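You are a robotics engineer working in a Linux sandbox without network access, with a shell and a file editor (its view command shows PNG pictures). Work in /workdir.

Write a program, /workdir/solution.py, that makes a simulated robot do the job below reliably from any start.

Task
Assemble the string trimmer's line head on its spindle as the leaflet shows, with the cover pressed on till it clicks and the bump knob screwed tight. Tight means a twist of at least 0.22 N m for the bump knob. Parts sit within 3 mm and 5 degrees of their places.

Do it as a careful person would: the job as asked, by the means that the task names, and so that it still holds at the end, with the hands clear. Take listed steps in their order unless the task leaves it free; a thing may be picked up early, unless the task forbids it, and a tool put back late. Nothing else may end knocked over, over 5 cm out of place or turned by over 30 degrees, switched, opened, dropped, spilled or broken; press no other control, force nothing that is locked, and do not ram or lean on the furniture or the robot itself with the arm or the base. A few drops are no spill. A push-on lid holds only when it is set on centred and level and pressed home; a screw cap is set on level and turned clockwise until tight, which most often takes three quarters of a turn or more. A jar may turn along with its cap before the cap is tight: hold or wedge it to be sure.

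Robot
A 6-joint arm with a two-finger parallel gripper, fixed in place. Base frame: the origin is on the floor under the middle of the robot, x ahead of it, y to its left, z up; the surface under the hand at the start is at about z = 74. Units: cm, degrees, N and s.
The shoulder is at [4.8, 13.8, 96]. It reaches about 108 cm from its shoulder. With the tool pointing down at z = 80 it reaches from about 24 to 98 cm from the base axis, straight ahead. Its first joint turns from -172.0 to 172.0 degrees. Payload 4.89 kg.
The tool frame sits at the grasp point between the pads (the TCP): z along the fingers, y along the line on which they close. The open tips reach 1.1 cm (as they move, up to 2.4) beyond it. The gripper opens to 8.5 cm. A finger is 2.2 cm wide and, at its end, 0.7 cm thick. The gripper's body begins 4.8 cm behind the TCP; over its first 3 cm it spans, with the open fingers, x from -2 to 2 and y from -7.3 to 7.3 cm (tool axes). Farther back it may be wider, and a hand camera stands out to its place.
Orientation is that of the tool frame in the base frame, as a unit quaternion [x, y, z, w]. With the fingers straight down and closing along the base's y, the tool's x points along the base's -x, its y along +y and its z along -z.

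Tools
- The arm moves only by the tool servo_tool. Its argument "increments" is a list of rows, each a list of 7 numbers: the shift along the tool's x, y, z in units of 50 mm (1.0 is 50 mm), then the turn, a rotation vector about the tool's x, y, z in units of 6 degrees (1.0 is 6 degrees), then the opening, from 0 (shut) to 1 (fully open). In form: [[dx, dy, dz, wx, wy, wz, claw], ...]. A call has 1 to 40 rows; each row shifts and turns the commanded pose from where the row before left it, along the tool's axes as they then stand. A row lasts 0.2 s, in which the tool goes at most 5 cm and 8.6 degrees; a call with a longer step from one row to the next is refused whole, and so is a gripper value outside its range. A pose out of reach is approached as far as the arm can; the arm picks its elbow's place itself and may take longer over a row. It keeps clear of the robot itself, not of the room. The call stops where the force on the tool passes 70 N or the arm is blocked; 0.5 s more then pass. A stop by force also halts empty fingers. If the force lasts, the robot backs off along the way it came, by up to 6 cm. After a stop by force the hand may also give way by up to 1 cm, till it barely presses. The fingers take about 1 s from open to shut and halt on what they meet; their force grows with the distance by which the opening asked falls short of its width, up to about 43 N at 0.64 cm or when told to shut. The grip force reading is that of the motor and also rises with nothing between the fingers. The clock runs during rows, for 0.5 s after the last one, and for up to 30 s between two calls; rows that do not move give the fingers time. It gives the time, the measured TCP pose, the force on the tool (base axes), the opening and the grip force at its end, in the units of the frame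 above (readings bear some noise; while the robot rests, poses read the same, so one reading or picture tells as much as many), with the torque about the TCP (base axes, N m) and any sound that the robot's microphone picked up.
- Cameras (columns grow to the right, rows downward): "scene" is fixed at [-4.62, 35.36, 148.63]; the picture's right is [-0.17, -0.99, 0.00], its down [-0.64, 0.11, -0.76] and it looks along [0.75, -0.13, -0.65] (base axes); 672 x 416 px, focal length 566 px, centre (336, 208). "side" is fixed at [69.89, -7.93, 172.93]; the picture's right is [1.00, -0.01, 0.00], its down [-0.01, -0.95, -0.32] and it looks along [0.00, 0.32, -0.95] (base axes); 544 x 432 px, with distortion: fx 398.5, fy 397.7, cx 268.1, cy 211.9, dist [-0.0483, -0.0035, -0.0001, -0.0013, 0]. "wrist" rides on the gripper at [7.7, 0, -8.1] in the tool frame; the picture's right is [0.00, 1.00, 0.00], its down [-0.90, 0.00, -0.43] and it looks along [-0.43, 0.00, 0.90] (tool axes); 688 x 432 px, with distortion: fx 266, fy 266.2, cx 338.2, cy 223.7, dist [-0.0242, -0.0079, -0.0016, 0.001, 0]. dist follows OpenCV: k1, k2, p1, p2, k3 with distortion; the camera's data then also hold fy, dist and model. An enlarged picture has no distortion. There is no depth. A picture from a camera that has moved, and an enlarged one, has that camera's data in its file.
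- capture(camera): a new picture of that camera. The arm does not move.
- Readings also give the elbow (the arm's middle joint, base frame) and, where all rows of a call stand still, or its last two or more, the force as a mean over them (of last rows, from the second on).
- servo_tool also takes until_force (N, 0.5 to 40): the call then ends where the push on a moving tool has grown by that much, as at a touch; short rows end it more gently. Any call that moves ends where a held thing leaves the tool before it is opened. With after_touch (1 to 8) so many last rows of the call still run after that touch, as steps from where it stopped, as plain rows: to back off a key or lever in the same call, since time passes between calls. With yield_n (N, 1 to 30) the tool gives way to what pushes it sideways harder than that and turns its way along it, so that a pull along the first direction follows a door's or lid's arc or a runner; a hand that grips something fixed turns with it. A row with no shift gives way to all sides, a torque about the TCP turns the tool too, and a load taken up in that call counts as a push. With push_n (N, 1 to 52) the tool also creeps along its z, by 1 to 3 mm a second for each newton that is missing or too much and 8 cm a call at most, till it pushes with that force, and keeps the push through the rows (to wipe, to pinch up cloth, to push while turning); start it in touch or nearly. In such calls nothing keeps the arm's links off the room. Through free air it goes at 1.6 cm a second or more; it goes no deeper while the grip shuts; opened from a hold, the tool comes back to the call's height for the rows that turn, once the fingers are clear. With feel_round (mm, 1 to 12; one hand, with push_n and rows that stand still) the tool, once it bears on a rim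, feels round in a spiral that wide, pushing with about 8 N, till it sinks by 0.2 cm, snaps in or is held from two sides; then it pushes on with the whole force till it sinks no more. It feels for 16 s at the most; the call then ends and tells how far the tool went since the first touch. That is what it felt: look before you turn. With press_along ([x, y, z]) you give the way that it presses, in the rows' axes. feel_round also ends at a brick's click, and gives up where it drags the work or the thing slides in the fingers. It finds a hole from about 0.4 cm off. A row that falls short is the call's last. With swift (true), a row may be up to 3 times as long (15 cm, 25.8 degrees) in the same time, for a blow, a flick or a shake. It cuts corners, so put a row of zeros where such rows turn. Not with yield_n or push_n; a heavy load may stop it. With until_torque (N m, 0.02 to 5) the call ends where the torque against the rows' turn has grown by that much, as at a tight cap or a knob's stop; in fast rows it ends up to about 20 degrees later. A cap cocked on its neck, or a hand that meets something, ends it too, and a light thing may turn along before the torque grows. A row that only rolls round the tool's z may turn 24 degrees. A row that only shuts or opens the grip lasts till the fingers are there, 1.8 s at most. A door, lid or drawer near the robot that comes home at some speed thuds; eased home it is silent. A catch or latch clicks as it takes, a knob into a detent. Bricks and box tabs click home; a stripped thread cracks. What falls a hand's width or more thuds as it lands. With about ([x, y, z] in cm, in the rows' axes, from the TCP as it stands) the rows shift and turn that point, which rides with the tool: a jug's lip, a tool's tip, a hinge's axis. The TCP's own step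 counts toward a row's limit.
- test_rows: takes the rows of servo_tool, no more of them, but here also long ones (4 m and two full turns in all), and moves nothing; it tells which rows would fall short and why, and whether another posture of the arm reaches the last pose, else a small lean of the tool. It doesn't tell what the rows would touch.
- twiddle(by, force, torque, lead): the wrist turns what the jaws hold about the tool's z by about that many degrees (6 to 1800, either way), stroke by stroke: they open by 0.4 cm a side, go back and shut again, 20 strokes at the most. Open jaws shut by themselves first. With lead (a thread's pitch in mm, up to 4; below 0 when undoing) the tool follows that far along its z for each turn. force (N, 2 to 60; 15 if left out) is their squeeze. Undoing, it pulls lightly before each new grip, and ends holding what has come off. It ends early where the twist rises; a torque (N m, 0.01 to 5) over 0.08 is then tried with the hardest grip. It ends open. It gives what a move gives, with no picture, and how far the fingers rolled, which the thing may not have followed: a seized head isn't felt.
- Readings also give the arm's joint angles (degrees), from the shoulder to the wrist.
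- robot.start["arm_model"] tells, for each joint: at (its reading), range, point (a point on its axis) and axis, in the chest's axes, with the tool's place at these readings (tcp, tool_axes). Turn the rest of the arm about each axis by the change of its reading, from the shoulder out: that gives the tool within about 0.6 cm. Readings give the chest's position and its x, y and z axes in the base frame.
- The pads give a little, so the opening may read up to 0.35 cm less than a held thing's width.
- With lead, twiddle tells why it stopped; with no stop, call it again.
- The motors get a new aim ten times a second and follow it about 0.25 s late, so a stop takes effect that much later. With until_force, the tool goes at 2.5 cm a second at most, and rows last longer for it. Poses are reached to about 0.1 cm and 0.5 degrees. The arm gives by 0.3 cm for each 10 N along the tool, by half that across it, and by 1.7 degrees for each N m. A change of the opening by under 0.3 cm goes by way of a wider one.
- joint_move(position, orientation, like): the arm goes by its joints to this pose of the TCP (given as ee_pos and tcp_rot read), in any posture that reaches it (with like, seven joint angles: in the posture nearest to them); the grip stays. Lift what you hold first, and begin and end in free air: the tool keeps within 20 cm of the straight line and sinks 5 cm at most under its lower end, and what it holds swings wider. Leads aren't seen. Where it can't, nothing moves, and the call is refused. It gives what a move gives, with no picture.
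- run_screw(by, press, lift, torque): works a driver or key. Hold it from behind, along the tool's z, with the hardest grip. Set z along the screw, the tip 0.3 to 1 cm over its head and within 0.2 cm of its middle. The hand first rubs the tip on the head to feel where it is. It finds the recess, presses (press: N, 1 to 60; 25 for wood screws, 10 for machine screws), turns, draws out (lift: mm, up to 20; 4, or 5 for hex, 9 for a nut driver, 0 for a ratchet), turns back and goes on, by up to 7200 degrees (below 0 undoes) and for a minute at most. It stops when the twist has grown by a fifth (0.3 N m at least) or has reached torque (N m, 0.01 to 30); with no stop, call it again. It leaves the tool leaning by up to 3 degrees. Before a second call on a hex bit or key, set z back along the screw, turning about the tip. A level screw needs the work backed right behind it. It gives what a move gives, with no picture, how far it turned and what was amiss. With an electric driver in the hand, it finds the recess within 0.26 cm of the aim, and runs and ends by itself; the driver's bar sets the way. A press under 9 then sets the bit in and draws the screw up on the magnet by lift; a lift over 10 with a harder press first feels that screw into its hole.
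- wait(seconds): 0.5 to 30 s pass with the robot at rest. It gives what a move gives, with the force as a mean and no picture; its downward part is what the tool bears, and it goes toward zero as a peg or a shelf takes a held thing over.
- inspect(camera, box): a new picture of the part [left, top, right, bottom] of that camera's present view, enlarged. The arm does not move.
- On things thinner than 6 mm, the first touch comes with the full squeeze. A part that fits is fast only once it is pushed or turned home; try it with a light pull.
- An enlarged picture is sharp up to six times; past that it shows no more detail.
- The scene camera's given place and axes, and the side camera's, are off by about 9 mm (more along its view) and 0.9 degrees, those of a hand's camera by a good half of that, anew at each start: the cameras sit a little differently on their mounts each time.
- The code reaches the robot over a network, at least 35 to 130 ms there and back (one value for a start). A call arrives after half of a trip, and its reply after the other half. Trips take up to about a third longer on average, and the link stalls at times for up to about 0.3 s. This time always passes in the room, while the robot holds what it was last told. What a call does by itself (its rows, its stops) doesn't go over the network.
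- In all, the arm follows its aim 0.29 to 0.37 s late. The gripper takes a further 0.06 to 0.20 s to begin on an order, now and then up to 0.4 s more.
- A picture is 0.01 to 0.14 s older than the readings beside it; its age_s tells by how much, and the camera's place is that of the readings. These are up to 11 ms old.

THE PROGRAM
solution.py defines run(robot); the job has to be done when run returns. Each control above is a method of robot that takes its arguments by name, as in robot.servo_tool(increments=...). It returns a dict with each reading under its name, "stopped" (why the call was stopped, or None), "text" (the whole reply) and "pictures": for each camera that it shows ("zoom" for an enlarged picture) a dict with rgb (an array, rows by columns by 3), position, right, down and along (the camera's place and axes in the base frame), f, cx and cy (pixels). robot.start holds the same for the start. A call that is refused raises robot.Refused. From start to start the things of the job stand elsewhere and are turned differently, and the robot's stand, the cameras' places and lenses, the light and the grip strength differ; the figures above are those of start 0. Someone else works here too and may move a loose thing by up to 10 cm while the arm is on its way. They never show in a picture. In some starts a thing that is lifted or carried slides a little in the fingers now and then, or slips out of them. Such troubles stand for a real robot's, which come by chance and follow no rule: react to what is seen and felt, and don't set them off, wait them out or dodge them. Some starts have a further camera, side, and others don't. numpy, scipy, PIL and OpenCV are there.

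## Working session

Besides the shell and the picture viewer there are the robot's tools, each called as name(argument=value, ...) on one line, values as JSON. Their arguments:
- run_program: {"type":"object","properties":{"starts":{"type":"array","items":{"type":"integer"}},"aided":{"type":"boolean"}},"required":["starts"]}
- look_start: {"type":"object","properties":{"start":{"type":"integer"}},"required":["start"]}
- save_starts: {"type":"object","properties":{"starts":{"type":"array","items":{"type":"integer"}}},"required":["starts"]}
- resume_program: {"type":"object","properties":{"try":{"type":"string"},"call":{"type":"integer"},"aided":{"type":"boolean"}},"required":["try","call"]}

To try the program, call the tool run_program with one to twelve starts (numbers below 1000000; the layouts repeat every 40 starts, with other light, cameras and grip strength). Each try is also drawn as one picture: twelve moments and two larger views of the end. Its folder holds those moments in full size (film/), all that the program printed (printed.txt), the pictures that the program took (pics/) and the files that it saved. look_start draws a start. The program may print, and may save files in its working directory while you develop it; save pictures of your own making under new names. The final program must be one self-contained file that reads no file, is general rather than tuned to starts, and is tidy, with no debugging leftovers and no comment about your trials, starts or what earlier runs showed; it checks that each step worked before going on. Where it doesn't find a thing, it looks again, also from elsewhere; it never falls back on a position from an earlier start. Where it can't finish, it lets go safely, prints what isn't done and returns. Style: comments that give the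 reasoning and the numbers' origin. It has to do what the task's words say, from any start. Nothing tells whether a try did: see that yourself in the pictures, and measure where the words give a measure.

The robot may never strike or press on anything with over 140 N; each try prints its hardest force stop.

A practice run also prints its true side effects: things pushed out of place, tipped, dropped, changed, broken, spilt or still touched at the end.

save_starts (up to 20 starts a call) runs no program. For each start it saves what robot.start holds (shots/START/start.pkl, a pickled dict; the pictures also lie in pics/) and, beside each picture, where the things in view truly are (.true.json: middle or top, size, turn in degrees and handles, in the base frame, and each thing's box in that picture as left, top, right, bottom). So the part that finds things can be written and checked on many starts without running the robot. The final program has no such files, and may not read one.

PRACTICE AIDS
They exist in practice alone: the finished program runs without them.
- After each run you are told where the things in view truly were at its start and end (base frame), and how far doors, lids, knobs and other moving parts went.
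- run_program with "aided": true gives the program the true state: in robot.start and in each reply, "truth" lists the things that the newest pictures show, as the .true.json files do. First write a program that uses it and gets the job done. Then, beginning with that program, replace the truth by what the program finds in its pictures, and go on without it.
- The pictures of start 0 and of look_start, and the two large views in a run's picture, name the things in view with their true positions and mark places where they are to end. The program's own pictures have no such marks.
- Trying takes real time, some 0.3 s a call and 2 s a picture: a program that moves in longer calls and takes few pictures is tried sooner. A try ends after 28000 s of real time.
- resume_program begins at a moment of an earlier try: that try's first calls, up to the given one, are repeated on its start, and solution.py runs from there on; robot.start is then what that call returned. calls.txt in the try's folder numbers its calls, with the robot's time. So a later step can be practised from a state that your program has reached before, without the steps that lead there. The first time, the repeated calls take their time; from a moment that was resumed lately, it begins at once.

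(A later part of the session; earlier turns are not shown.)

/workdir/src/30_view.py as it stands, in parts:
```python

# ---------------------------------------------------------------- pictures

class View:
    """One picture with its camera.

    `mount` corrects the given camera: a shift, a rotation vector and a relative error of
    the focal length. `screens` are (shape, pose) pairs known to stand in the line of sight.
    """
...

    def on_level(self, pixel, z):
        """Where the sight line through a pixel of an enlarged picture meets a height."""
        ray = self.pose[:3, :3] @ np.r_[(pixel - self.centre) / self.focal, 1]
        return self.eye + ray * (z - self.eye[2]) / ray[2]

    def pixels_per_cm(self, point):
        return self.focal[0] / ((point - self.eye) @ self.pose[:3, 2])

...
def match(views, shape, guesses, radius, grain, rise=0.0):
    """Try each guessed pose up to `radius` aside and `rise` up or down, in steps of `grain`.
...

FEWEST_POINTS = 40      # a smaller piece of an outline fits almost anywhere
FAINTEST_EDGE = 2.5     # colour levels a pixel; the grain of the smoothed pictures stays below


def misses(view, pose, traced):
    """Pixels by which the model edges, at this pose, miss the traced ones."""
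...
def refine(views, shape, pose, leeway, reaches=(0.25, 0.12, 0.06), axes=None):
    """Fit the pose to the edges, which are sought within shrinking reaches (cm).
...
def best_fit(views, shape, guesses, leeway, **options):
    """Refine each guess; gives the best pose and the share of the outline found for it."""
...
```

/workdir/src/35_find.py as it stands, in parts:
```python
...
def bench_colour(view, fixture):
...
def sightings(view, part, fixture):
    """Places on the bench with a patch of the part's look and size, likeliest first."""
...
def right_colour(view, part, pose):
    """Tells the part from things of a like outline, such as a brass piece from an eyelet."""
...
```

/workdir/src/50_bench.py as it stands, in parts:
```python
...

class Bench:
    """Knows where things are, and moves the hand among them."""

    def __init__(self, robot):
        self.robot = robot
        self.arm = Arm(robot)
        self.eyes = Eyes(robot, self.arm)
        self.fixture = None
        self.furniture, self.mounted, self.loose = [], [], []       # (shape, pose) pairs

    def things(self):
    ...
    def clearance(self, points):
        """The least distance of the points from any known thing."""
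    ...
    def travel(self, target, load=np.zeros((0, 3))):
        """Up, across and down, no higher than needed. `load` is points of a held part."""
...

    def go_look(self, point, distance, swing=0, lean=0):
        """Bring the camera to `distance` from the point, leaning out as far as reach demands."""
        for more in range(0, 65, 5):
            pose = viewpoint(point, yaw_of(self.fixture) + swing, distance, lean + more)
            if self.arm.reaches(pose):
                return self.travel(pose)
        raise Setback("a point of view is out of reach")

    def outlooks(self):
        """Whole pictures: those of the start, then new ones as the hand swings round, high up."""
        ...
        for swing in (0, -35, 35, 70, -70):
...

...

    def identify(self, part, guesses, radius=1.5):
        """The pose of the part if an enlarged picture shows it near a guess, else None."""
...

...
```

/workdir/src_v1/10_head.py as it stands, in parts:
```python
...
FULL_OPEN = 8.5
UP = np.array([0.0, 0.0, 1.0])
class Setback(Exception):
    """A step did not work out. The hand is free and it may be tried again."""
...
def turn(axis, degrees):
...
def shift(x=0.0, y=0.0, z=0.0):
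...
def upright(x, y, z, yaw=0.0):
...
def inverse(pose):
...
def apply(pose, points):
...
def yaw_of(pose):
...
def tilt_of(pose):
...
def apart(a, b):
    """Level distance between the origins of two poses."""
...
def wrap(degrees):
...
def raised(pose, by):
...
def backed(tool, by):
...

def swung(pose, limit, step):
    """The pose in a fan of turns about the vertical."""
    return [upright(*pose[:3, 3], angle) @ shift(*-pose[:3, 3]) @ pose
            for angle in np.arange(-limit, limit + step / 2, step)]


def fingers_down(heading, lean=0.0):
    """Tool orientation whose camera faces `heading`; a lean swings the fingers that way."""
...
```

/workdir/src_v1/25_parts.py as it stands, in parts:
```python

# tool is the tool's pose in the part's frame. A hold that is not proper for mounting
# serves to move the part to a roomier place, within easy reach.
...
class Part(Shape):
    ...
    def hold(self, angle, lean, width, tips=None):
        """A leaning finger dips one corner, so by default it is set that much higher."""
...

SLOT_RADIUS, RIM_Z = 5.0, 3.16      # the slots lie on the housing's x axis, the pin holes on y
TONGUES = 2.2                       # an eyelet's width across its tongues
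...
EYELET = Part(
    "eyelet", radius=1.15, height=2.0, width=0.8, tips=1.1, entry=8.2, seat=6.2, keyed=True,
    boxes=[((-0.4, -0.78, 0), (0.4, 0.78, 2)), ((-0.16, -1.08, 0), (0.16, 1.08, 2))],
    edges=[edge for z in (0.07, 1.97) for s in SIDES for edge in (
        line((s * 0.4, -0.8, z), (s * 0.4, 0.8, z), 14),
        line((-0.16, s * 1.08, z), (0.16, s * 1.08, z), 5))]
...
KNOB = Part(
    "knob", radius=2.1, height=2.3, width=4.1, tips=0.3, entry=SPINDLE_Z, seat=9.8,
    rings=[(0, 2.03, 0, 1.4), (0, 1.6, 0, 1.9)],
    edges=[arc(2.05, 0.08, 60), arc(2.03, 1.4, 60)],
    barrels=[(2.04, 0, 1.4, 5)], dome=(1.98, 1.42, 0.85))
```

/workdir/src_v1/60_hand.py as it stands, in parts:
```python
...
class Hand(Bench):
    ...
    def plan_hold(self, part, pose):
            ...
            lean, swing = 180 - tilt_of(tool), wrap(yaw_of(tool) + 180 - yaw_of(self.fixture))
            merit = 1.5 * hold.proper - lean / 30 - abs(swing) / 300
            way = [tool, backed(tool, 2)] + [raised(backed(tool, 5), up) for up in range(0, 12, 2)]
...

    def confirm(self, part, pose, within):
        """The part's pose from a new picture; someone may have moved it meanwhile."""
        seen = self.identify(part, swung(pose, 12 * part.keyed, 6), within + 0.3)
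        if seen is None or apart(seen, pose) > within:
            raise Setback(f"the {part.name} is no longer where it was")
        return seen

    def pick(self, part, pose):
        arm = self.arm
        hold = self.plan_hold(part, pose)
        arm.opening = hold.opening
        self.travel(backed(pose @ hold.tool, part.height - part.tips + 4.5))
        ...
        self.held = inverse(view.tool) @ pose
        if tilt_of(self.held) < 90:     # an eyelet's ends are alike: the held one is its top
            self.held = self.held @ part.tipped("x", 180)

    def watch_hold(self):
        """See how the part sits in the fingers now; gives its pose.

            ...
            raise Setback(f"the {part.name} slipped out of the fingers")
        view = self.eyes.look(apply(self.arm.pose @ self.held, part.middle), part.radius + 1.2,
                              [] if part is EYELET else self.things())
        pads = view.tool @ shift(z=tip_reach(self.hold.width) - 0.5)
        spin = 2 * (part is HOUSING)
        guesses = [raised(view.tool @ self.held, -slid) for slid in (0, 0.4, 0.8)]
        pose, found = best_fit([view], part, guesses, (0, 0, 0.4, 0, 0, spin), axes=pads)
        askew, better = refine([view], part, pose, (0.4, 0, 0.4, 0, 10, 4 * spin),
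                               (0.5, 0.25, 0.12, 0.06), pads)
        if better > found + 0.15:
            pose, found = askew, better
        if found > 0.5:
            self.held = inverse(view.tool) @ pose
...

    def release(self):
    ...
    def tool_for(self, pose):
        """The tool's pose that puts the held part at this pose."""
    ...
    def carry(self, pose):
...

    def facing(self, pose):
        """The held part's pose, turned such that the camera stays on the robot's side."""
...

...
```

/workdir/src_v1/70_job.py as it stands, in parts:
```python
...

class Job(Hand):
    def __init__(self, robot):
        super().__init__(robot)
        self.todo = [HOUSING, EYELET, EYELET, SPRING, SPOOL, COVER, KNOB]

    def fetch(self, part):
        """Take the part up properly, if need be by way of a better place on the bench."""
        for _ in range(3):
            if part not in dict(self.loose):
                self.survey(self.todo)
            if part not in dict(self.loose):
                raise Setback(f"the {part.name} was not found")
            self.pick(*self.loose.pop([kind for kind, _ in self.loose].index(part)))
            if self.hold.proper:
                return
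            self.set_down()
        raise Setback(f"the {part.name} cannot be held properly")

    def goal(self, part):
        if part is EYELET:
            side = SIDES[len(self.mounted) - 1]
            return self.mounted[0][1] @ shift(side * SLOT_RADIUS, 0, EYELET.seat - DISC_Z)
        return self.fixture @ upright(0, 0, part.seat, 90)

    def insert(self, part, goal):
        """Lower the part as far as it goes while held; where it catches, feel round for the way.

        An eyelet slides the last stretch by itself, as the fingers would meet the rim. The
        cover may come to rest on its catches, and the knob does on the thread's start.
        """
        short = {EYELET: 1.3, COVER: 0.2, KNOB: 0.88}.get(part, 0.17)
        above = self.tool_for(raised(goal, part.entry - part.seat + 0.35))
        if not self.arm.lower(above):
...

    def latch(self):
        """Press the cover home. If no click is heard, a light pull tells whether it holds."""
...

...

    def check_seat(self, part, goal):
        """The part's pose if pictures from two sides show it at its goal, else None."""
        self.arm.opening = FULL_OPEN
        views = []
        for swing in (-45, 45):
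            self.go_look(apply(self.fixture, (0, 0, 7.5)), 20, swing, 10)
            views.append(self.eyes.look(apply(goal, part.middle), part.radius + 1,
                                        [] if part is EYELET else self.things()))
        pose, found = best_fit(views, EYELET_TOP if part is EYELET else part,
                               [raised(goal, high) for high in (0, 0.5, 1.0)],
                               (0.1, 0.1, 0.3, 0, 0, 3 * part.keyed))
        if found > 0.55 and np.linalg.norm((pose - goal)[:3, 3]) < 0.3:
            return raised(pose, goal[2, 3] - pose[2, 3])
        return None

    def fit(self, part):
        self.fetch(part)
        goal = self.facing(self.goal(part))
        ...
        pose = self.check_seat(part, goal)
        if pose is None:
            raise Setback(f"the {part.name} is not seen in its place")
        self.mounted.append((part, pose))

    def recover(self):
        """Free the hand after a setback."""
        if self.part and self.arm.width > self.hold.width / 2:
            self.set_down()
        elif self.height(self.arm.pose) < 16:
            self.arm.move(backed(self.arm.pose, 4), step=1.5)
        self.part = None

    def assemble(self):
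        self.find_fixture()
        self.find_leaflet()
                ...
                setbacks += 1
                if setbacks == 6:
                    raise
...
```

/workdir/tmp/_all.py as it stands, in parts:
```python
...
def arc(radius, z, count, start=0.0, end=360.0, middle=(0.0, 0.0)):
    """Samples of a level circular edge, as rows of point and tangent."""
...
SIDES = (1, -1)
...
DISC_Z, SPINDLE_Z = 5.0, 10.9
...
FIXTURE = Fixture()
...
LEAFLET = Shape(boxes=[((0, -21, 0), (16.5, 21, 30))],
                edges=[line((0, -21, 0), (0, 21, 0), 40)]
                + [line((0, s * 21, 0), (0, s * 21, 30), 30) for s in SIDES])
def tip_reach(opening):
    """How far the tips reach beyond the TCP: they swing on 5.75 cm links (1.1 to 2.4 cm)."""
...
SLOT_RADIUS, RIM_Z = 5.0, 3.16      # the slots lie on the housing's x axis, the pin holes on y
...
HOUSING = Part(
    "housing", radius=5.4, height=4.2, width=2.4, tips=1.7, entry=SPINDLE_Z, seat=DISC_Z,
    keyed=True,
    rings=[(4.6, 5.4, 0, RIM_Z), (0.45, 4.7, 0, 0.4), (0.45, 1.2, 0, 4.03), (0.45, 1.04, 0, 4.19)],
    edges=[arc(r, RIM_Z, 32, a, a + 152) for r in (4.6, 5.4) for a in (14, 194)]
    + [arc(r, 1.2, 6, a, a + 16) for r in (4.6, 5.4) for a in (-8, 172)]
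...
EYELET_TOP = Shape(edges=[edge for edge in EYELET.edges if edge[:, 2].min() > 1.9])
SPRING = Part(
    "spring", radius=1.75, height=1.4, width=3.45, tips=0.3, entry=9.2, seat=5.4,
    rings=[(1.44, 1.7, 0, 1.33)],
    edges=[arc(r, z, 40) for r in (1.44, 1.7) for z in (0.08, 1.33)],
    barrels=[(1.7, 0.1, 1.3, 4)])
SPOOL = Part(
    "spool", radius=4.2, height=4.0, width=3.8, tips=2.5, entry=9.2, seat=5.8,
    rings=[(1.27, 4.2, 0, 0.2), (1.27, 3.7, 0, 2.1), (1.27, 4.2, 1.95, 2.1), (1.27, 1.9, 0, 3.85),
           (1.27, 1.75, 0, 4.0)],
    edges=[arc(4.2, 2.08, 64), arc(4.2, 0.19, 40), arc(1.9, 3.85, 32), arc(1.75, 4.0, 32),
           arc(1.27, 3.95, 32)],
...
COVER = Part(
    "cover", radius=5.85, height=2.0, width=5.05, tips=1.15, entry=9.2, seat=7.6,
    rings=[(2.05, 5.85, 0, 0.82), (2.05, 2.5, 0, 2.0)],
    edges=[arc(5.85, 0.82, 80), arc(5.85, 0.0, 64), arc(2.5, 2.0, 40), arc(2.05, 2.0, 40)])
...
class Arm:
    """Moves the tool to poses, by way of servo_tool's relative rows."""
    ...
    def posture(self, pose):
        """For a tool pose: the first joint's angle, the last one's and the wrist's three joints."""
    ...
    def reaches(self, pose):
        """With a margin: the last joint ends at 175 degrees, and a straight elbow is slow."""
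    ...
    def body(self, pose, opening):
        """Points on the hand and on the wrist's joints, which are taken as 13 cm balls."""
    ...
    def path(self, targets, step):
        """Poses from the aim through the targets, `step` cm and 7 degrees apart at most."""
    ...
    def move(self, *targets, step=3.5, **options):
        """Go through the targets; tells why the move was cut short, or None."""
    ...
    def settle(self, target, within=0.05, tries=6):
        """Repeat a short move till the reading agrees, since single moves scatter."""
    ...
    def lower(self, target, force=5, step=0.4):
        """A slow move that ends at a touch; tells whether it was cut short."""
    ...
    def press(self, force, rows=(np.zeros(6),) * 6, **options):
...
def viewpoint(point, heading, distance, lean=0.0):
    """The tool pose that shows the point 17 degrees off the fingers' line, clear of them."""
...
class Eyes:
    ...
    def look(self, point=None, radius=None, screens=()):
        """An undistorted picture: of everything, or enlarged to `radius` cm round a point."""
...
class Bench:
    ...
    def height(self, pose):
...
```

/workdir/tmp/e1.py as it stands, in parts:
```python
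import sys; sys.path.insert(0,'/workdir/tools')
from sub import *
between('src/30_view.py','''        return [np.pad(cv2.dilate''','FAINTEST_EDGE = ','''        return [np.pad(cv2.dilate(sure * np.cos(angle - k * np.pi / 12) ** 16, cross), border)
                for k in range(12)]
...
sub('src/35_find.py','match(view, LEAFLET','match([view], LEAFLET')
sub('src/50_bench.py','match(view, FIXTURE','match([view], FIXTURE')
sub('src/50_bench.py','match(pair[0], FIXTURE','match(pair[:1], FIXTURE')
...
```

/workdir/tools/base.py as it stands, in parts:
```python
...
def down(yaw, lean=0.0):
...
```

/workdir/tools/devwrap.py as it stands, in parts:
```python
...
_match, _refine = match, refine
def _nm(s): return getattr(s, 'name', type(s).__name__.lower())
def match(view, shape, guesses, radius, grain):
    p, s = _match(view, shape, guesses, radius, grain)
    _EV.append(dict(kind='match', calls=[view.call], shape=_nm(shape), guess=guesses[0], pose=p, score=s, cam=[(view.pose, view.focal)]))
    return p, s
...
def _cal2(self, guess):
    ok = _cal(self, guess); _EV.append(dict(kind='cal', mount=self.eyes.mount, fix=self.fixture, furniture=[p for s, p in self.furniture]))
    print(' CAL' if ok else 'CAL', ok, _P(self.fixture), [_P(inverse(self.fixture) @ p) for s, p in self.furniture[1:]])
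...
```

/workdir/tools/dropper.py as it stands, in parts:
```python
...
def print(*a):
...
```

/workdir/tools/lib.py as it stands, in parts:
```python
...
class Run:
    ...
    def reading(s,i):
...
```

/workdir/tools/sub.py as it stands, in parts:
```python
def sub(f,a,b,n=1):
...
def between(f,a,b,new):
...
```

```bash
cd /workdir && cat > tmp/e2.py <<'EOF'
import sys; sys.path.insert(0,'/workdir/tools')
from sub import *
sub('src/30_view.py','FEWEST_POINTS = 40      # a smaller piece of an outline fits almost anywhere\n','')
sub('src/30_view.py','''FAINTEST_EDGE = 2.5     # colour levels a pixel; the grain of the smoothed pictures stays below


''','')
sub('src/30_view.py','''pictures

class View:''','''pictures

FAINTEST_EDGE = 2.5     # colour levels a pixel; the grain of the smoothed pictures stays below
FEWEST_POINTS = 60      # of the 100 to 300 on an outline; a smaller piece fits almost anywhere


class View:''')
between('src/30_view.py','    def on_level(','    def pixels_per_cm','')

between('src/25_parts.py','# tool is the tool','SLOT_RADIUS, RIM_Z','''# tool is the tool's pose in the part's frame. regrips is how often the part has to be put down
# before it can be mounted: 1 to stand it on a roomier spot, 2 if it is first laid down there.
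Hold = collections.namedtuple("Hold", "tool width opening regrips")
LEANS = (0, 9, -9, 17, -17, 24, -24, 32, -32, -45)      # further forward, the camera dips too low


class Part(Shape):
    """A loose part, with its origin in the middle of its foot.

    The fingers close on `width` with their tips `tips` above the foot. A keyed part is held
    across its x axis. Its foot meets the head at `entry` above the bench and ends at `seat`.
    """

    def __init__(self, name, radius, height, width, tips, entry, seat, keyed=False, **shape):
        super().__init__(**shape)
        self.name, self.radius, self.height, self.keyed = name, radius, height, keyed
        self.width, self.tips, self.entry, self.seat = width, tips, entry, seat
        self.middle = np.array([0, 0, height / 2])
        self.hull = np.vstack([arc(r, z, int(8 * r) + 4) for z in (0, height)
                               for r in np.arange(radius, 0, -1.0)])[:, :3]
        # A stubby part can also rest on its side, which is taken to be with its x axis down.
        self.stubby = radius < 3
        self.lying = shift(z=(width - height) / 2) @ self.tipped("y", 90)

    def tipped(self, axis, degrees):
        """A turn about the part's middle."""
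        return shift(*self.middle) @ turn(axis, degrees) @ shift(*-self.middle)

    def attitudes(self, middle, step):
        """Poses round a point, from upright to lying, about `step` degrees apart."""
        place = shift(*middle - self.middle)
        return [pose @ self.tipped("y", tilt)
                for tilt in range(0, 91, step) for pose in swung(place, 180 - step / 2, step)]

    def holds(self, pose):
        """All ways to take the part. An eyelet may also be taken across its tongues."""
        across = TONGUES if self is EYELET else self.width
        lying = tilt_of(pose) > 60
        # The tips' height, and how low the corner of a leaning finger may dip.
        high, low = self.tips, 0.3 if self.stubby else self.tips
        if lying:
            high, low = self.width / 2 - 0.8, 0.15
        holds = []
        for lean in LEANS:
            tips = 0, 0, max(high, low + 1.1 * abs(np.sin(np.radians(lean))))
            for angle in range(0, 360, 90 if lying or self is EYELET else 15):
                square = angle % 180 == 90
                width = (self.height if lying else self.width) if square else across
                tool = pinch(angle, lean, width, tips)
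                if lying:
                    holds.append((inverse(self.lying) @ tool, width, 2))
                else:
                    holds.append((tool, width, int(lean != 0 or self.keyed and not square)))
        if lying:
            # Taken aslant it can be turned upright, with the fingers' corners 0.15 cm off the
            # bench both before and after. Only the knob's ends differ.
            tool = pinch(180, -53, across, (0.81 - self.width / 2, 0, 1.03))
            ends = (0,) if self is KNOB else (0, 180)
            holds += [(self.tipped("x", end) @ tool, across, 1) for end in ends]
        return [Hold(tool, width, width + play, regrips)
                for play in (2, 0.9) for tool, width, regrips in holds]


def pinch(heading, lean, width, tips):
    """The tool's pose with the fingers shut to `width` and their tips at a given point."""
    return backed(turn("z", heading) @ shift(*tips) @ fingers_down(0, lean), tip_reach(width))


''')

sub('src/10_head.py','''def swung(pose, limit, step):
    """The pose in a fan of turns about the vertical."""
    return [upright(*pose[:3, 3], angle) @ shift(*-pose[:3, 3]) @ pose
            for angle in np.arange(-limit, limit + step / 2, step)]
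''','''def swung(pose, degrees):
    """The pose turned about the vertical through its origin."""
    return upright(*pose[:3, 3], degrees) @ shift(*-pose[:3, 3]) @ pose


def fan(pose, limit, step):
    return [swung(pose, angle) for angle in np.arange(-limit, limit + step / 2, step)]
''')
sub('src/25_parts.py','swung(','fan(',0)
sub('src/50_bench.py','swung(','fan(',0)

between('src/50_bench.py','    def go_look(','    def outlooks','''    def go_look(self, point, distance, swing=0, lean=0):
        """Bring the camera to `distance` from the point, leaning more if reach or room demand."""
        for lean in range(lean, 60, 5):
            pose = viewpoint(point, yaw_of(self.fixture) + swing, distance, lean)
            if self.arm.reaches(pose) and self.clearance(self.arm.body(pose, FULL_OPEN)) > 1.5:
                return self.travel(pose)
        raise Setback("a point of view is out of reach")

''')
sub('src/50_bench.py','''pairs
''','''pairs
        self.mistaken = []      # (part, pose) pairs that a closer look did not bear out
''')
between('src/50_bench.py','    def identify(',None,'''    def locate(self, view, part, guesses, radius):
        """The best pose near the guesses, at their height and slant, and how well it fits."""
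        pose, score = match([view], part, guesses, radius, 0.06)
        pose, found = refine([view], part, pose, (0.5, 0.5, 0, 0, 0, 10 * (len(guesses) > 1)))
        return pose, score * (found > 0.3)

    def identify(self, part, place):
        """The pose of the part if an enlarged picture shows it on the bench there, else None."""
        view = self.eyes.look(apply(place, part.middle), part.radius + 2, self.things())
        pose, score = self.locate(view, part, fan(place, 87 * part.keyed, 6), 1.5)
        if part.stubby:
            guesses = [guess @ part.lying for guess in fan(place, 177, 6)]
            lying, its_score = self.locate(view, part, guesses, 1.5)
            if its_score - 0.2 > score:     # so plain an outline half fits any corner
                pose, score = lying, its_score - 0.2
        free = self.clearance(apply(pose, [part.middle])) > 0
        return pose if score > LEAST_MATCH and free and right_colour(view, part, pose) else None

    def survey(self, wanted):
        """Look over the bench, from one side after another, till the wanted parts are found."""
        self.loose, missing = [], sorted(wanted, key=lambda part: -part.radius)
        for side, swing in ((26, 0), (0, 0), (-26, 0), (-13, 50), (13, -50), (38, 0), (-36, 0)):
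            self.arm.opening = FULL_OPEN
            self.go_look(apply(self.fixture, (5, side, 0)), 42, swing, -10)
            tried = list(self.mistaken)
            for depth in (None, -7, 17):        # everything, then front and back enlarged
                if depth is None:
                    view = self.eyes.look(screens=self.things())
                    view.bench_colour = self.eyes.bench_colour = bench_colour(view, self.fixture)
                else:
                    view = self.eyes.look(apply(self.fixture, (depth, side, 0)), 14, self.things())
                for part in dict.fromkeys(missing):
                    guesses = [guess for guess in sightings(view, part, self.fixture)
                               if not any(p is part and apart(guess, at) < 1.5 for p, at in tried)]
                    for guess in guesses[:4]:
                        tried.append((part, guess))
                        pose = self.identify(part, guess) if part in missing else None
                        if pose is not None:
                            missing.remove(part)
                            self.loose.append((part, pose))
                            view.screens.append((part, pose))
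                if not missing:
                    return

    def examine(self, part, guess):
        """The part's pose at whatever height and slant, from five sides; None if it isn't there."""
        middle, views = apply(guess, part.middle), []
        for swing, lean in ((0, -17), (-45, 8), (-45, -42), (45, -42), (45, 8)):
            self.go_look(middle, 27, swing, lean)
            views.append(self.eyes.look(middle, part.radius + 2, self.things()))
        grain = 0.04 * (part.radius + 1)
        pose, score = match(views, part, part.attitudes(middle, 15), 1, grain, rise=3)
        pose, score = match(views, part, part.attitudes(apply(pose, part.middle), 10), 0.4, grain, 0.4)
        pose, found = refine(views, part, pose, (0.5, 0.5, 0.5, 8, 8, 0), (0.5, 0.25, 0.12), pose)
        if part.keyed:
            guesses = [pose @ turn("z", angle) for angle in range(-90, 90, 6)]
            pose, _ = match(views, part, guesses, 0.1, 0.06)
        pose, found = refine(views, part, pose, (0.3, 0.3, 0.3, 5, 5, 5 * part.keyed), axes=pose)
        _, score = match(views, part, [pose], 0.03, 0.06)
        return pose if score > LEAST_MATCH else None

    def hunt(self, part, near):
        """Seek a part that may have fallen on or against something, patch by patch from above."""
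        patches = [upright(*near[:2, 3], self.fixture[2, 3]) @ shift(x, y)
                   for x in range(-12, 13, 6) for y in range(-12, 13, 6)]
        for ring in range(2):
            finds = []
            for patch in (patch for patch in patches if apart(patch, near) // 9 == ring):
                middles = apply(patch, [(0, 0, 1.5), (0, 0, 5), (0, 0, 8.5)])
                self.go_look(middles[1], 30, 0, -17)
                view = self.eyes.look(middles[1], part.radius + 3.5)
                finds += [match([view], part, part.attitudes(middle, 15), 3.2,
                                0.04 * (part.radius + 1)) for middle in middles]
            for guess, score in sorted(finds, key=lambda find: -find[1])[:6]:
                pose = self.examine(part, guess)
                if pose is not None:
                    return self.loose.append((part, pose))
''')
sub('src/50_bench.py','''bench

class Bench''','''bench

LEAST_MATCH = 0.45      # a part has over half its outline on edges, other things 0.4 at most


class Bench''')

f='src/60_hand.py'
sub(f,'merit = 1.5 * hold.proper - lean / 30 - abs(swing) / 300','merit = 0.6 * (hold.opening - hold.width) - 1.5 * hold.regrips\n            merit -= lean / 30 + abs(swing) / 300')
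between(f,'    def confirm(','    def pick','''    def confirm(self, part, pose, within):
        """The part's pose from a new picture; someone may have moved it meanwhile."""
        view = self.eyes.look(apply(pose, part.middle), part.radius + within + 0.8, self.things())
        guesses = fan(pose, 12 * (part.keyed or tilt_of(pose) > 30), 6)
        seen, score = self.locate(view, part, guesses, within + 0.3)
        if score < LEAST_MATCH or apart(seen, pose) > within:
            self.mistaken.append((part, pose @ shift(*part.middle)))
            raise Setback(f"the {part.name} is not where it was seen")
        return seen

''')
sub(f,'''        if tilt_of(self.held) < 90:     # an eyelet's ends are alike: the held one is its top''','''        if hold.regrips == 1 and tilt_of(self.held) < 90:   # of two like ends, the held one is up''')
between(f,'    def facing(',None,'''    def facing(self, pose, step):
        """The held part's pose, swung by whole steps to keep the camera on the robot's side."""
        angle = wrap(yaw_of(self.fixture) + 180 - yaw_of(self.tool_for(pose)))
        return swung(pose, step * round(angle / step))

    def free_spots(self):
        """Poses on the bench, nearest first, that leave room to take the held part properly."""
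        rest = self.part.lying if self.hold.regrips == 2 else np.eye(4)
        spots = [self.facing(self.fixture @ shift(x, y) @ rest, 15)
                 for x in range(-10, 12, 3) for y in range(-33, 34, 3)]
        for spot in sorted(spots, key=lambda spot: apart(spot, self.arm.pose)):
            tool = self.tool_for(spot)
            again = shift(*spot[:3, 3] + 14 * UP) @ fingers_down(yaw_of(self.fixture))
            if (self.arm.reaches(tool) and self.arm.reaches(again)
                    and self.clearance(apply(spot, self.part.hull)) > 5.5
                    and self.clearance(self.arm.body(tool, self.hold.opening)) > 2):
                yield spot

    def set_down(self):
        """Put the held part on the bench; it is let go only where the bench is felt."""
        arm, part = self.arm, self.part
        arm.move(backed(arm.aim, 5), step=2)        # out by the way that the hand came in
        for spot in self.free_spots():
            self.carry(raised(spot, 5))
            touched = (arm.lower(self.tool_for(raised(spot, 0.5)), 3)
                       or arm.lower(self.tool_for(raised(spot, -0.5)), 3, step=0.1))
            off = (arm.pose @ self.held - spot)[:3, 3]
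            if touched and off[2] < 0.6:
                self.release()
                return self.loose.insert(0, (part, shift(*off[:2]) @ spot))
        raise Setback(f"there is no room on the bench for the {part.name}")
''')
EOF
python tmp/e2.py && sed -n 1,200p src/60_hand.py | grep -n "proper"; grep -n "proper\|facing" src/70_job.py tools/*.py
```

```text
116:        """Poses on the bench, nearest first, that leave room to take the held part properly."""
src/70_job.py:11:        """Take the part up properly, if need be by way of a better place on the bench."""
src/70_job.py:18:            if self.hold.proper:
src/70_job.py:21:        raise Setback(f"the {part.name} cannot be held properly")
src/70_job.py:86:        goal = self.facing(self.goal(part))
tools/base.py:10:    @property
tools/base.py:12:    @property
tools/devwrap.py:75:    print('   hold lean %.0f swing %.0f w %.1f room %.2f proper %s' % (180 - tilt_of(t), wrap(yaw_of(t) + 180 - yaw_of(self.fixture)), h.width, self.clearance(apply(t, hand_points(h.opening))), h.proper)); return h
tools/dropper.py:28:    if key not in _DROP['done'] and self.hold.proper:
tools/t_inhand.py:9:        if ' hold ' in l: first=None; proper='True' in l
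tools/t_inhand.py:15:                if proper: S.setdefault(part,[]).append(v)
tools/vis.py:23:    @property
```

```bash
cd /workdir && cat > tmp/e3.py <<'EOF'
import sys; sys.path.insert(0,'/workdir/tools')
from sub import *
f='src/70_job.py'
between(f,'        self.todo = [','    def goal(','''        self.todo = [HOUSING, EYELET, EYELET, SPRING, SPOOL, COVER, KNOB]
        self.lost_at = None     # where the hand was when the part in work last got away

    def find(self, part):
        """The pose of a loose part, which from now on no longer counts as an obstacle."""
        if part not in dict(self.loose) or self.lost_at is not None:
            self.survey(self.todo)
        if [kind for kind, _ in self.loose].count(part) < self.todo.count(part):
            self.hunt(part, self.fixture if self.lost_at is None else self.lost_at)
        if part not in dict(self.loose):
            self.mistaken = []
            raise Setback(f"the {part.name} was not found")
        _, pose = self.loose.pop([kind for kind, _ in self.loose].index(part))
        self.lost_at = None
        if tilt_of(pose) % 90 == 0 and self.clearance(apply(pose, part.hull)) < 0:
            slanted = self.examine(part, pose)      # one side rests on something
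            return pose if slanted is None else slanted
        return pose

    def fetch(self, part):
        """Take the part up properly, if need be by way of a better place on the bench."""
        for _ in range(4):
            self.pick(part, self.find(part))
            if not self.hold.regrips:
                return
            self.set_down()
        raise Setback(f"the {part.name} cannot be held properly")

''')
between(f,'    def goal(','    def insert','''    def goal(self, part):
        """Where the held part belongs; for an eyelet, the nearest empty slot."""
        if part is not EYELET:
            return self.facing(self.fixture @ upright(0, 0, part.seat, 90), 180 if part.keyed else 1)
        housing, latest = self.mounted[0][1], self.mounted[-1][1]
        slots = [housing @ shift(side * SLOT_RADIUS, 0, part.seat - DISC_Z) for side in SIDES]
        empty = [slot for slot in slots if apart(slot, latest) > 1]
        return self.facing(min(empty, key=lambda slot: apart(slot, self.arm.pose)), 180)

''')
between(f,'        above = self.tool_for(','    def latch','''        high = part.entry - part.seat
        self.arm.lower(self.tool_for(raised(goal, high + 0.35)))
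        for attempt in range(10):
            if attempt % 2:
                self.arm.press(8, feel_round=3)
            else:       # line it up out of contact, as it may have shifted in the fingers
                self.arm.settle(self.tool_for(raised(goal, high + 0.35)))
                self.arm.lower(self.tool_for(raised(goal, short - 0.4)), step=0.2)
            high = self.height(self.watch_hold()) - part.seat
            if high < short:
                return
        raise Setback(f"the {part.name} would not go in")

''')
between(f,'    def check_seat(','    def fit(','''    def check_seat(self, part, goal):
        """The part's pose if pictures from two or more sides show it at its goal, else None."""
        self.arm.opening = FULL_OPEN
        shape, screens = (EYELET_TOP, []) if part is EYELET else (part, self.things())
        views = []
        for swing, lean in ((-45, 10), (45, 10), (0, 20), (0, -17)):
            self.go_look(apply(self.fixture, (0, 0, 7.5)), 20, swing, lean)
            views.append(self.eyes.look(apply(goal, part.middle), part.radius + 1, screens))
            if len(views) > 1:
                rough, _ = match(views, shape, [raised(goal, 0.5)], 0.3, 0.05, rise=0.7)
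                pose, found = best_fit(views, shape, [goal, rough],
                                       (0.1, 0.1, 0.3, 0, 0, 3 * part.keyed))
                if found > 0.55 and max(apart(pose, goal), abs(pose - goal)[2, 3]) < 0.3:
                    return raised(pose, goal[2, 3] - pose[2, 3])
        return None

''')
sub(f,'goal = self.facing(self.goal(part))','goal = self.goal(part)')
sub(f,'''        if pose is None:
            raise Setback(f"the {part.name} is not seen''','''        if pose is None:
            self.lost_at = goal
            raise Setback(f"the {part.name} is not seen''')
between(f,'    def recover(','    def assemble','''    def recover(self):
        """Free the hand after a setback."""
        if self.part and self.arm.width > self.hold.width / 2:
            return self.set_down()
        if self.part:
            self.part, self.lost_at = None, self.arm.pose
        if self.height(self.arm.pose) < 16:
            self.arm.move(backed(self.arm.pose, 4), step=1.5)

''')
f='src/60_hand.py'
between(f,'''        view = self.eyes.look(apply(self.arm.pose @ self.held''','        if found > 0.5','''        view = self.eyes.look(apply(self.arm.pose @ self.held, part.middle), part.radius + 1.2,
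                              self.things())
        pads = view.tool @ shift(z=tip_reach(self.hold.width) - 0.5)
        spin = 2 * (part is HOUSING)
        guesses = [raised(view.tool @ self.held, -slid) for slid in (0, 0.4, 0.8)]
        pose, found = best_fit([view], part, guesses, (0, 0, 0.4, 0, 0, spin))
        askew, better = refine([view], part, pose, (0.4, 0, 0.4, 0, 10, 4 * spin),
                               (0.5, 0.25, 0.12, 0.06), pads)
        if better > max(found + 0.15, 0.75):
            pose, found = askew, better
''')
sub('tools/devwrap.py','room %.2f proper %s','room %.2f regrips %s'); sub('tools/devwrap.py','h.proper','h.regrips')
sub('tools/devwrap.py','''def match(view, shape, guesses, radius, grain):
    p, s = _match(view, shape, guesses, radius, grain)
    _EV.append(dict(kind='match', calls=[view.call], shape=_nm(shape), guess=guesses[0], pose=p, score=s, cam=[(view.pose, view.focal)]))''','''def match(views, shape, guesses, *a, **k):
    p, s = _match(views, shape, guesses, *a, **k)
    _EV.append(dict(kind='match', calls=[v.call for v in views], shape=_nm(shape), guess=guesses[0], pose=p, score=s, cam=[(v.pose, v.focal) for v in views], where=[f.name for f in _tb.extract_stack()[-5:-1]]))''')
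sub('tools/dropper.py','self.hold.proper','not self.hold.regrips')
open('/workdir/tools/devwrap.py','a').write('''_ex = Bench.examine
def _ex2(self, part, guess):
    n = len(_EV); p = _ex(self, part, guess); F = lambda q: '%s t%.0f' % (apply(inverse(self.fixture) @ q, part.middle).round(1), tilt_of(q))
    print('   examine' if p is None else 'examine', part.name, F(guess), '->', F(_EV[-1]['pose']), [round(float(e['score']), 2) for e in _EV[n:]]); return p
Bench.examine = _ex2
''')
EOF
python tmp/e3.py && cat > tools/mkresume.py <<'EOF'
"""writes tools/resume.py: restores the Job state of earlier tries, keyed by the hand's position at the call."""
import sys; sys.path.insert(0,'/workdir/tools')
from lib import *
import base64
S=[]
for spec in sys.argv[1:]:
    name,call=spec.split(':'); call=int(call); r=Run(name)
    fur=[e for e in r.ev if e['kind']=='leaflet'][0]['furniture']
    mounted=[]; ev=[e for e in r.ev if e['kind']=='refine' and 'check_seat' in e['where'] and e['calls'][-1]<call]
    for c in sorted({e['calls'][0] for e in ev}):
        e=max((e for e in ev if e['calls'][0]==c),key=lambda e:e['score']); mounted.append((e['shape'].replace('shape','eyelet'),e['pose']))
    st=dict(r.log[0][2]); st.pop('truth',None); st.pop('text')
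    S.append(dict(key=np.array(r.reading(call)['ee_pos']),mount=r.mount,fur=fur,mounted=mounted,start=st,name=name))
open('/workdir/tools/resume.py','w').write('''

# ---- development: restore the state of an earlier try
import base64 as _b64
_STATES = _pk.loads(_b64.b64decode(%r))
_run3 = run
def run(robot):
    r = robot.servo_tool(increments=[[0.0] * 7])
    S = min(_STATES, key=lambda s: np.linalg.norm(s['key'] - r['ee_pos']))
    start = dict(S['start']); start.update({k: v for k, v in r.items() if k not in ('pictures',)})
    for p in start['pictures'].values(): p['rgb'] = np.zeros((432, 688, 3), np.uint8)
    class R:
        def __getattr__(s, n): return start if n == 'start' else getattr(robot, n)
    def ff(self):
        self.eyes.mount = S['mount']; self.fixture = S['fur'][0]; self.furniture = list(zip((FIXTURE, LEAFLET), S['fur']))
        _EV.append(dict(kind='cal', mount=self.eyes.mount, fix=self.fixture)); _EV.append(dict(kind='leaflet', furniture=S['fur'], mounted=S['mounted']))
        for n, p in S['mounted']: self.mounted.append((self.todo.pop(0), p))
        self.todo = [p for p in self.todo if _ALL or p is self.todo[0]]
        self.eyes.look(); self.lost_at = self.arm.pose; self.arm.opening = 0
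    Job.find_fixture = ff; Job.find_leaflet = lambda self: None
    _f = Job.fit
    def fit(self, part):
        _f(self, part)
        if self.todo.count(part) == 1: del self.todo[1:]
    Job.fit = fit
    _run3(R())
_ALL = True
''' % base64.b64encode(pickle.dumps(S)).decode())
EOF
python tools/mkresume.py 019_start49:296 019_start50:74 019_start54:153 019_start55:80 019_start56:197 019_start52:324 && sed -i 's/if setbacks == 6:/if setbacks == MOST_TRIES:/' src/70_job.py && python - <<'EOF'
import sys; sys.path.insert(0,'/workdir/tools')
from sub import *
sub('src/70_job.py','''job

class Job''','''job

MOST_TRIES = 6      # for one part


class Job''')
sub('tools/mkresume.py','_ALL = True\n','_ALL = True\nMOST_TRIES = 2\n')
EOF
python tools/mkresume.py 019_start49:296 019_start50:74 019_start54:153 019_start55:80 019_start56:197 019_start52:324; python build.py devwrap resume; sed -n 290,299p runs/019_start49/calls.txt | cut -c1-150
```

```text
1486 lines
290 478.2 s inspect
291 479.8 s servo_tool
292 479.9 s inspect
293 483.4 s servo_tool
294 486.1 s servo_tool
295 486.2 s capture
296 486.4 s capture
297 487.9 s servo_tool
298 494.0 s servo_tool
299 494.1 s inspect
```

resume_program(try="019_start49", call=296, aided=true)

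```text
start 49: the program ran to its end; ended at 690 s after 114 calls; force stops 0; side effects: none; picture: runs/020_start49/film.png
truly, at the start (base frame, cm): line head housing middle [57.7, 51.9, 76.1], turned 42.0 degrees; line eyelet middle [47.7, 54.4, 75.0], turned -160.0 degrees; line eyelet middle [30.5, 44.8, 75.0], turned -180.0 degrees; feed spring middle [24.4, 50.5, 74.7], turned -42.0 degrees; wound line spool middle [86.4, 9.9, 76.0], turned 93.0 degrees; spool cover middle [67.7, 18.6, 75.0], turned 155.0 degrees; bump knob middle [74.8, 45.6, 75.1], turned 111.0 degrees; throttle cable guide middle [25.2, 62.5, 74.9], turned -40.0 degrees
truly, at the end (base frame, cm): line head housing middle [61.5, 34.7, 81.1], turned -45.0 degrees; line eyelet middle [65.0, 31.2, 81.2], turned -45.0 degrees; line eyelet middle [58.0, 38.2, 81.2], turned 135.0 degrees; feed spring middle [61.4, 34.7, 80.1], turned -10.0 degrees; wound line spool middle [61.5, 34.7, 81.8], turned 94.0 degrees; spool cover middle [61.5, 34.7, 82.6], turned 129.0 degrees; bump knob middle [74.8, 45.6, 75.1], turned 111.0 degrees; leaflet middle [86.5, 57.6, 87.3], turned -49.0 degrees
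[92] examine cover [-4.  -7.5  5. ] t45 -> [-4.1 -7.6  5. ] t49 [0.66, 0.63, 0.78, 0.66, 0.72]
[112] The line head is assembled, with the cover latched and the knob tight.
[113] cpu 47.2 calls 114 time 690.5
```

resume_program(try="019_start50", call=74, aided=true)

```text
start 50: the program ran to its end; ended at 350 s after 249 calls; force stops 0; side effects: none; picture: runs/021_start50/film.png
truly, at the start (base frame, cm): line head housing middle [4.8, 72.9, 76.1], turned 61.0 degrees; line eyelet middle [31.1, 80.8, 75.0], turned -176.0 degrees; line eyelet middle [1.5, 59.3, 75.0], turned 86.0 degrees; feed spring middle [10.1, 59.1, 74.7], turned -104.0 degrees; wound line spool middle [50.7, 51.7, 76.0], turned -135.0 degrees; spool cover middle [54.8, 75.2, 75.0], turned 106.0 degrees; bump knob middle [18.1, 63.5, 75.1], turned -94.0 degrees
truly, at the end (base frame, cm): line head housing middle [29.0, 63.0, 81.1], turned 0.0 degrees; line eyelet middle [33.9, 73.7, 75.2], turned 2.0 degrees; line eyelet middle [1.5, 59.3, 75.0], turned 86.0 degrees; feed spring middle [10.1, 59.1, 74.7], turned -104.0 degrees; wound line spool middle [50.7, 51.7, 76.0], turned -135.0 degrees; spool cover middle [54.8, 75.2, 75.0], turned 106.0 degrees; bump knob middle [18.1, 63.5, 75.1], turned -94.0 degrees; leaflet middle [28.6, 95.5, 87.3], turned -3.0 degrees
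truly, parts that move: left bar clamp release button slides from 0 (shut) to 5 (open) mm: -0 at the start, -0 to -0 on the way, -0 at the end; left bar clamp sliding jaw slides from 200 (shut) to -100 (open) mm: -0 at the start, -0 to -0 on the way, -0 at the end
[125] Trying again: a move was cut short (out of reach)
[247] Gave up: a move was cut short (out of reach). Not done: eyelet, eyelet, spring, spool, cover, knob.
[248] cpu 74.5 calls 249 time 350.3
```

resume_program(try="019_start54", call=153, aided=true)

```text
start 54: the program ran to its end; ended at 521 s after 248 calls; force stops 0; side effects: none; picture: runs/022_start54/film.png
truly, at the start (base frame, cm): line head housing middle [60.3, 4.6, 76.1], turned 105.0 degrees; line eyelet middle [64.9, 14.2, 75.0], turned -31.0 degrees; line eyelet middle [51.7, -14.6, 75.0], turned -35.0 degrees; feed spring middle [49.3, -1.9, 74.7], turned 22.0 degrees; wound line spool middle [58.1, -43.2, 76.0], turned 28.0 degrees; spool cover middle [64.0, -25.3, 75.0], turned 33.0 degrees; bump knob middle [83.4, -38.0, 75.1], turned 8.0 degrees; leaflet middle [87.0, -11.0, 87.3], turned -88.0 degrees
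truly, at the end (base frame, cm): line head housing middle [58.0, -9.0, 81.1], turned 90.0 degrees; line eyelet middle [58.0, -14.0, 81.2], turned -91.0 degrees; line eyelet middle [58.1, -4.0, 81.2], turned -90.0 degrees; feed spring middle [48.2, 6.0, 75.7], turned -90.0 degrees; wound line spool middle [58.1, -43.2, 76.0], turned 28.0 degrees; spool cover middle [64.0, -25.3, 75.0], turned 33.0 degrees; bump knob middle [83.4, -38.0, 75.1], turned 8.0 degrees; leaflet middle [87.0, -11.0, 87.3], turned -88.0 degrees
[121] examine spring [-7.   3.7  1.5] t90 -> [-7.1  4.3  1.7] t90 [0.53, 0.57, 0.94, 0.82, 0.64]
[183] Trying again: the spring cannot be held properly
[245] Gave up: the spring cannot be held properly. Not done: spring, spool, cover, knob.
[247] cpu 52.8 calls 248 time 520.5
```

```bash
cd /workdir && for d in 020_start49 021_start50 022_start54; do echo == $d; grep -v "^     #.*{}$" runs/$d/verbose.txt | cut -c1-190 | head -24; done
```

```text
== 020_start49
[1]  FIT cover
[44]    survey 43 calls knob(17,-2)
[72]    examine cover [-0.4 -0.1  1.5] t15 -> [-0.  -0.9  3.9] t47 [0.28, 0.32, 0.27, 0.21, 0.07]
[82]    examine cover [0.1 0.  5. ] t30 -> [-0.3 -0.2  6.9] t16 [0.47, 0.44, 0.4, 0.29, 0.36]
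[92] examine cover [-4.  -7.5  5. ] t45 -> [-4.1 -7.6  5. ] t49 [0.66, 0.63, 0.78, 0.66, 0.72]
[92]    hold lean 49 swing 4 w 5.0 room 1.54 regrips 0
[102]    watch cover h12.43 [ 0.   -0.   -0.06] [-0.  0.  0.] [0.75, 0.35, 0.34, 0.79] 
     #104 t673 servo {'until_force': 5} [61.49, 34.62, 84.68] F [-0.8, -0.1, 0.8] w 5.17 {'stopped': "stopped in row 11: the force on the tool changed by as much as was asked; the commanded 
[105]    watch cover h7.57 [ 0.   -0.    0.02] [0. 0. 0.] [0.66, 0.42, 0.3, 0.6] 
     #106 t675 servo {'push_n': 20} [61.48, 34.65, 84.65] F [-4.7, -1.3, 19.4] w 5.17 {'mean force': [-3.89, -1.18, 17.05]}
[112]    seat cover [ 0.    0.05 -0.03] 0.85 True
[112] The line head is assembled, with the cover latched and the knob tight.
[113] cpu 47.2 calls 114 time 690.5
== 021_start50
[1]  FIT eyelet
[100]    survey 99 calls knob(1,11) spring(-4,19) eyelet(-4,28) cover(12,-26) spool(-11,-22)
     #125 t233 servo {} [32.26, 77.3, 92.07] F [0.4, 0.4, 0.1] w 8.53 {'out of reach, approached as far as the arm can': 'row 9 (row 9: joint 3 at its end (1 is at the shoulder); short by 0.
[125] Trying again: a move was cut short (out of reach)
[125]  FIT eyelet
[222]    survey 97 calls knob(0,11) spring(-4,19) eyelet(-4,28) cover(12,-26) spool(-11,-22)
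     #247 t346 servo {} [32.24, 77.41, 92.04] F [0.2, 0.7, 0.1] w 8.53 {'out of reach, approached as far as the arm can': 'row 9 (row 9: joint 3 at its end (1 is at the shoulder); short by 0
[247] Gave up: a move was cut short (out of reach). Not done: eyelet, eyelet, spring, spool, cover, knob.
[248] cpu 74.5 calls 249 time 350.3
== 022_start54
[1]  FIT spring
[83]    survey 82 calls cover(6,-16) spool(0,-34) knob(25,-29)
[111]    examine spring [-5.4  0.2  1.5] t90 -> [-4.8  0.2  0.8] t87 [0.39, 0.29, 0.52, 0.33, 0.18]
[121] examine spring [-7.   3.7  1.5] t90 -> [-7.1  4.3  1.7] t90 [0.53, 0.57, 0.94, 0.82, 0.64]
[121]    hold lean 17 swing 0 w 3.5 room 1.05 regrips 2
[132]    watch spring h6.78 [0. 0. 0.] [-0. -0. -0.] [0.96, 0.48, 0.36, 0.82] 
     #134 t373 servo {'until_force': 3} [47.46, 5.91, 77.02] F [-0.3, 0.5, 0.5] w 3.41 {'stopped': "stopped in row 9: the force on the tool changed by as much as was asked; the commanded pos
[136]    hold lean 0 swing 0 w 3.5 room 5.37 regrips 2
[149]    watch spring h6.75 [0.   0.   0.01] [ 0. -0. -0.] [0.94, 0.74, 0.44, 0.94] 
     #151 t395 servo {'until_force': 3} [48.18, 6.09, 77.21] F [0.2, 0.3, 0.4] w 3.45 {'stopped': "stopped in row 7: the force on the tool changed by as much as was asked; the commanded pose
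[153]    hold lean 0 swing 0 w 3.5 room 5.52 regrips 2
[164]    watch spring h6.76 [0. 0. 0.] [-0.  0.  0.] [0.96, 0.79, 0.56, 0.96] 
     #166 t413 servo {'until_force': 3} [48.05, 5.97, 77.15] F [0.3, -0.4, 0.5] w 3.35 {'stopped': "stopped in row 7: the force on the tool changed by as much as was asked; the commanded pos
[168]    hold lean 0 swing 0 w 3.5 room 5.46 regrips 2
[179]    watch spring h6.68 [0. 0. 0.] [-0.  0.  0.] [0.98, 0.74, 0.58, 0.95] 
     #181 t432 servo {'until_force': 3} [48.09, 6.02, 77.15] F [0.1, -0.1, 0.3] w 3.36 {'stopped': "stopped in row 9: the force on the tool changed by as much as was asked; the commanded pos
[183] Trying again: the spring cannot be held properly
[184]  FIT spring
[184]    hold lean 0 swing 0 w 3.5 room 5.50 regrips 2
[196]    watch spring h6.73 [-0.  0. -0.] [-0.  0. -0.] [0.96, 0.72, 0.6, 0.97] 
     #198 t454 servo {'until_force': 3} [47.98, 5.91, 77.2] F [0.3, -0.2, 0.6] w 3.37 {'stopped': "stopped in row 9: the force on the tool changed by as much as was asked; the commanded pose
[200]    hold lean 0 swing 0 w 3.5 room 5.45 regrips 2
[211]    watch spring h6.64 [-0.   -0.   -0.01] [-0. -0. -0.] [0.94, 0.75, 0.55, 0.97] 
     #213 t474 servo {'until_force': 3} [48.13, 5.92, 77.21] F [0.8, -0.8, -0.5] w 3.37 {'stopped': "stopped in row 8: the force on the tool changed by as much as was asked; the commanded po
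```

```bash
cd /workdir && cat > tmp/d1.py <<'EOF'
import sys; sys.path.insert(0,'/workdir/tools')
from lib import *
r=Run('021_start50'); print(r.log[125][2]['text'][-900:]); print(np.array(r.log[125][1]['increments']).round(2)); print(r.reading(124)['joint angles'],r.reading(124)['ee_pos'])
r=Run('022_start54')
class Rb: start=dict(r.log[0][2])
a=Arm(Rb)
e=[e for e in r.ev if e['calls'][0]>137][0]; pose=e['guess']
for h in SPRING.holds(pose):
    if h.regrips==1:
        t=pose@h.tool; p=a.posture(t); print(180-tilt_of(t),p[:2],np.linalg.norm(p[2][2]-a.shoulder),a.body(t,h.width)[:,2].min()-r.fix[2,3],wrap(yaw_of(t)+180-yaw_of(r.fix)),[np.linalg.norm(a.posture(x)[2][2]-a.shoulder).round(1) for x in (backed(t,5),raised(backed(t,5),2))])
print(r.log[0][2]['arm_model']['range'],a.stretch,a.wrist_link,a.tool_link,a.side_step)
EOF
python tmp/d1.py
```

```text
time: 233.3
ee_pos: [32.26, 77.3, 92.07]
tcp_rot: [-0.696, 0.698, -0.12, -0.117]
wrist_force: [0.4, 0.4, 0.1]
ft_torque: [0.0, 0.0, -0.01]
gripper_width: 8.53
gripper_force: 0.1
joint angles: [64.3, 73.3, 0.0, 2.3, 58.2, 98.4, -24.2]
elbow: [23.36, 37.08, 108.11]
out of reach, approached as far as the arm can: row 9 (row 9: joint 3 at its end (1 is at the shoulder); short by 0.4 cm and 3.0 degrees)
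joints allow a turn about the tool's z of: [200.0, -150.0]
chest position: [0.02, 0.0, 96.0]
chest axes: [[1.0, 0.0001, 0.0], [-0.0001, 1.0, 0.0], [0.0, 0.0, 1.0]]
[[ 0.    0.    0.    0.   -0.   -0.    1.  ]
 [ 0.04  0.1   0.03  0.22  0.16 -0.97  1.  ]
 [ 0.03  0.11  0.03  0.24  0.16 -0.97  1.  ]
 [ 0.02  0.11  0.03  0.26  0.16 -0.97  1.  ]
 [ 0.01  0.11  0.02  0.27  0.16 -0.96  1.  ]
 [-0.    0.12  0.02  0.29  0.16 -0.96  1.  ]
 [-0.02  0.11  0.02  0.3   0.16 -0.95  1.  ]
 [-0.03  0.11  0.01  0.32  0.16 -0.95  1.  ]
 [-0.04  0.11  0.01  0.34  0.16 -0.94  1.  ]
 [-0.05  0.11  0.    0.35  0.16 -0.94  1.  ]
 [-0.06  0.1  -0.    0.37  0.16 -0.93  1.  ]
 [-0.07  0.09 -0.01  0.38  0.16 -0.92  1.  ]
 [-0.08  0.09 -0.01  0.4   0.16 -0.92  1.  ]
 [-0.09  0.08 -0.02  0.41  0.16 -0.91  1.  ]
 [-0.09  0.07 -0.02  0.43  0.16 -0.9   1.  ]
 [-0.05  0.03 -0.01  0.22  0.08 -0.45  1.  ]
 [-0.05  0.03 -0.01  0.22  0.08 -0.45  1.  ]
 [-0.    0.   -0.   -0.   -0.    0.    1.  ]
 [ 0.    0.    0.    0.    0.    0.    1.  ]]
[58.0, 59.9, 0.0, 28.2, 76.1, 87.3, 12.9] [36.43, 76.17, 92.92]Traceback (most recent call last):
  File "/workdir/tmp/d1.py", line 7, in <module>
    e=[e for e in r.ev if e['calls'][0]>137][0]; pose=e['guess']
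                          ~^^^^^^^^^
KeyError: 'calls'
```

```bash
cd /workdir && sed -i "s/e\['calls'\]\[0\]>137/e.get('calls',[0])[0]>137/; /021_start50/d" tmp/d1.py && python tmp/d1.py
```

```text
37.00000000000003 (np.float64(-10.927736592170465), np.float64(-179.04363393268798)) 48.92718349233071 0.1522177258027 168.0 [np.float64(52.5), np.float64(52.9)]
37.00000000000003 (np.float64(-9.315958641403007), np.float64(2.2441898953449932)) 17.48340382014234 0.1522177258027 -12.0 [np.float64(13.6), np.float64(13.5)]
37.00000000000003 (np.float64(-10.927736592170465), np.float64(-179.04363393268798)) 48.92718349233071 0.1522177258027 168.0 [np.float64(52.5), np.float64(52.9)]
37.00000000000003 (np.float64(-9.315958641403007), np.float64(2.2441898953449932)) 17.48340382014234 0.1522177258027 -12.0 [np.float64(13.6), np.float64(13.5)]
[[-170.0, 170.0], [-95.0, 112.0], [0.0, 0.0], [2.0, 164.0], [-66.0, 273.0], [-170.0, 170.0], [-175.0, 175.0]] 81.69754092445967 10.008245000000004 24.2 13.396823000000001
```

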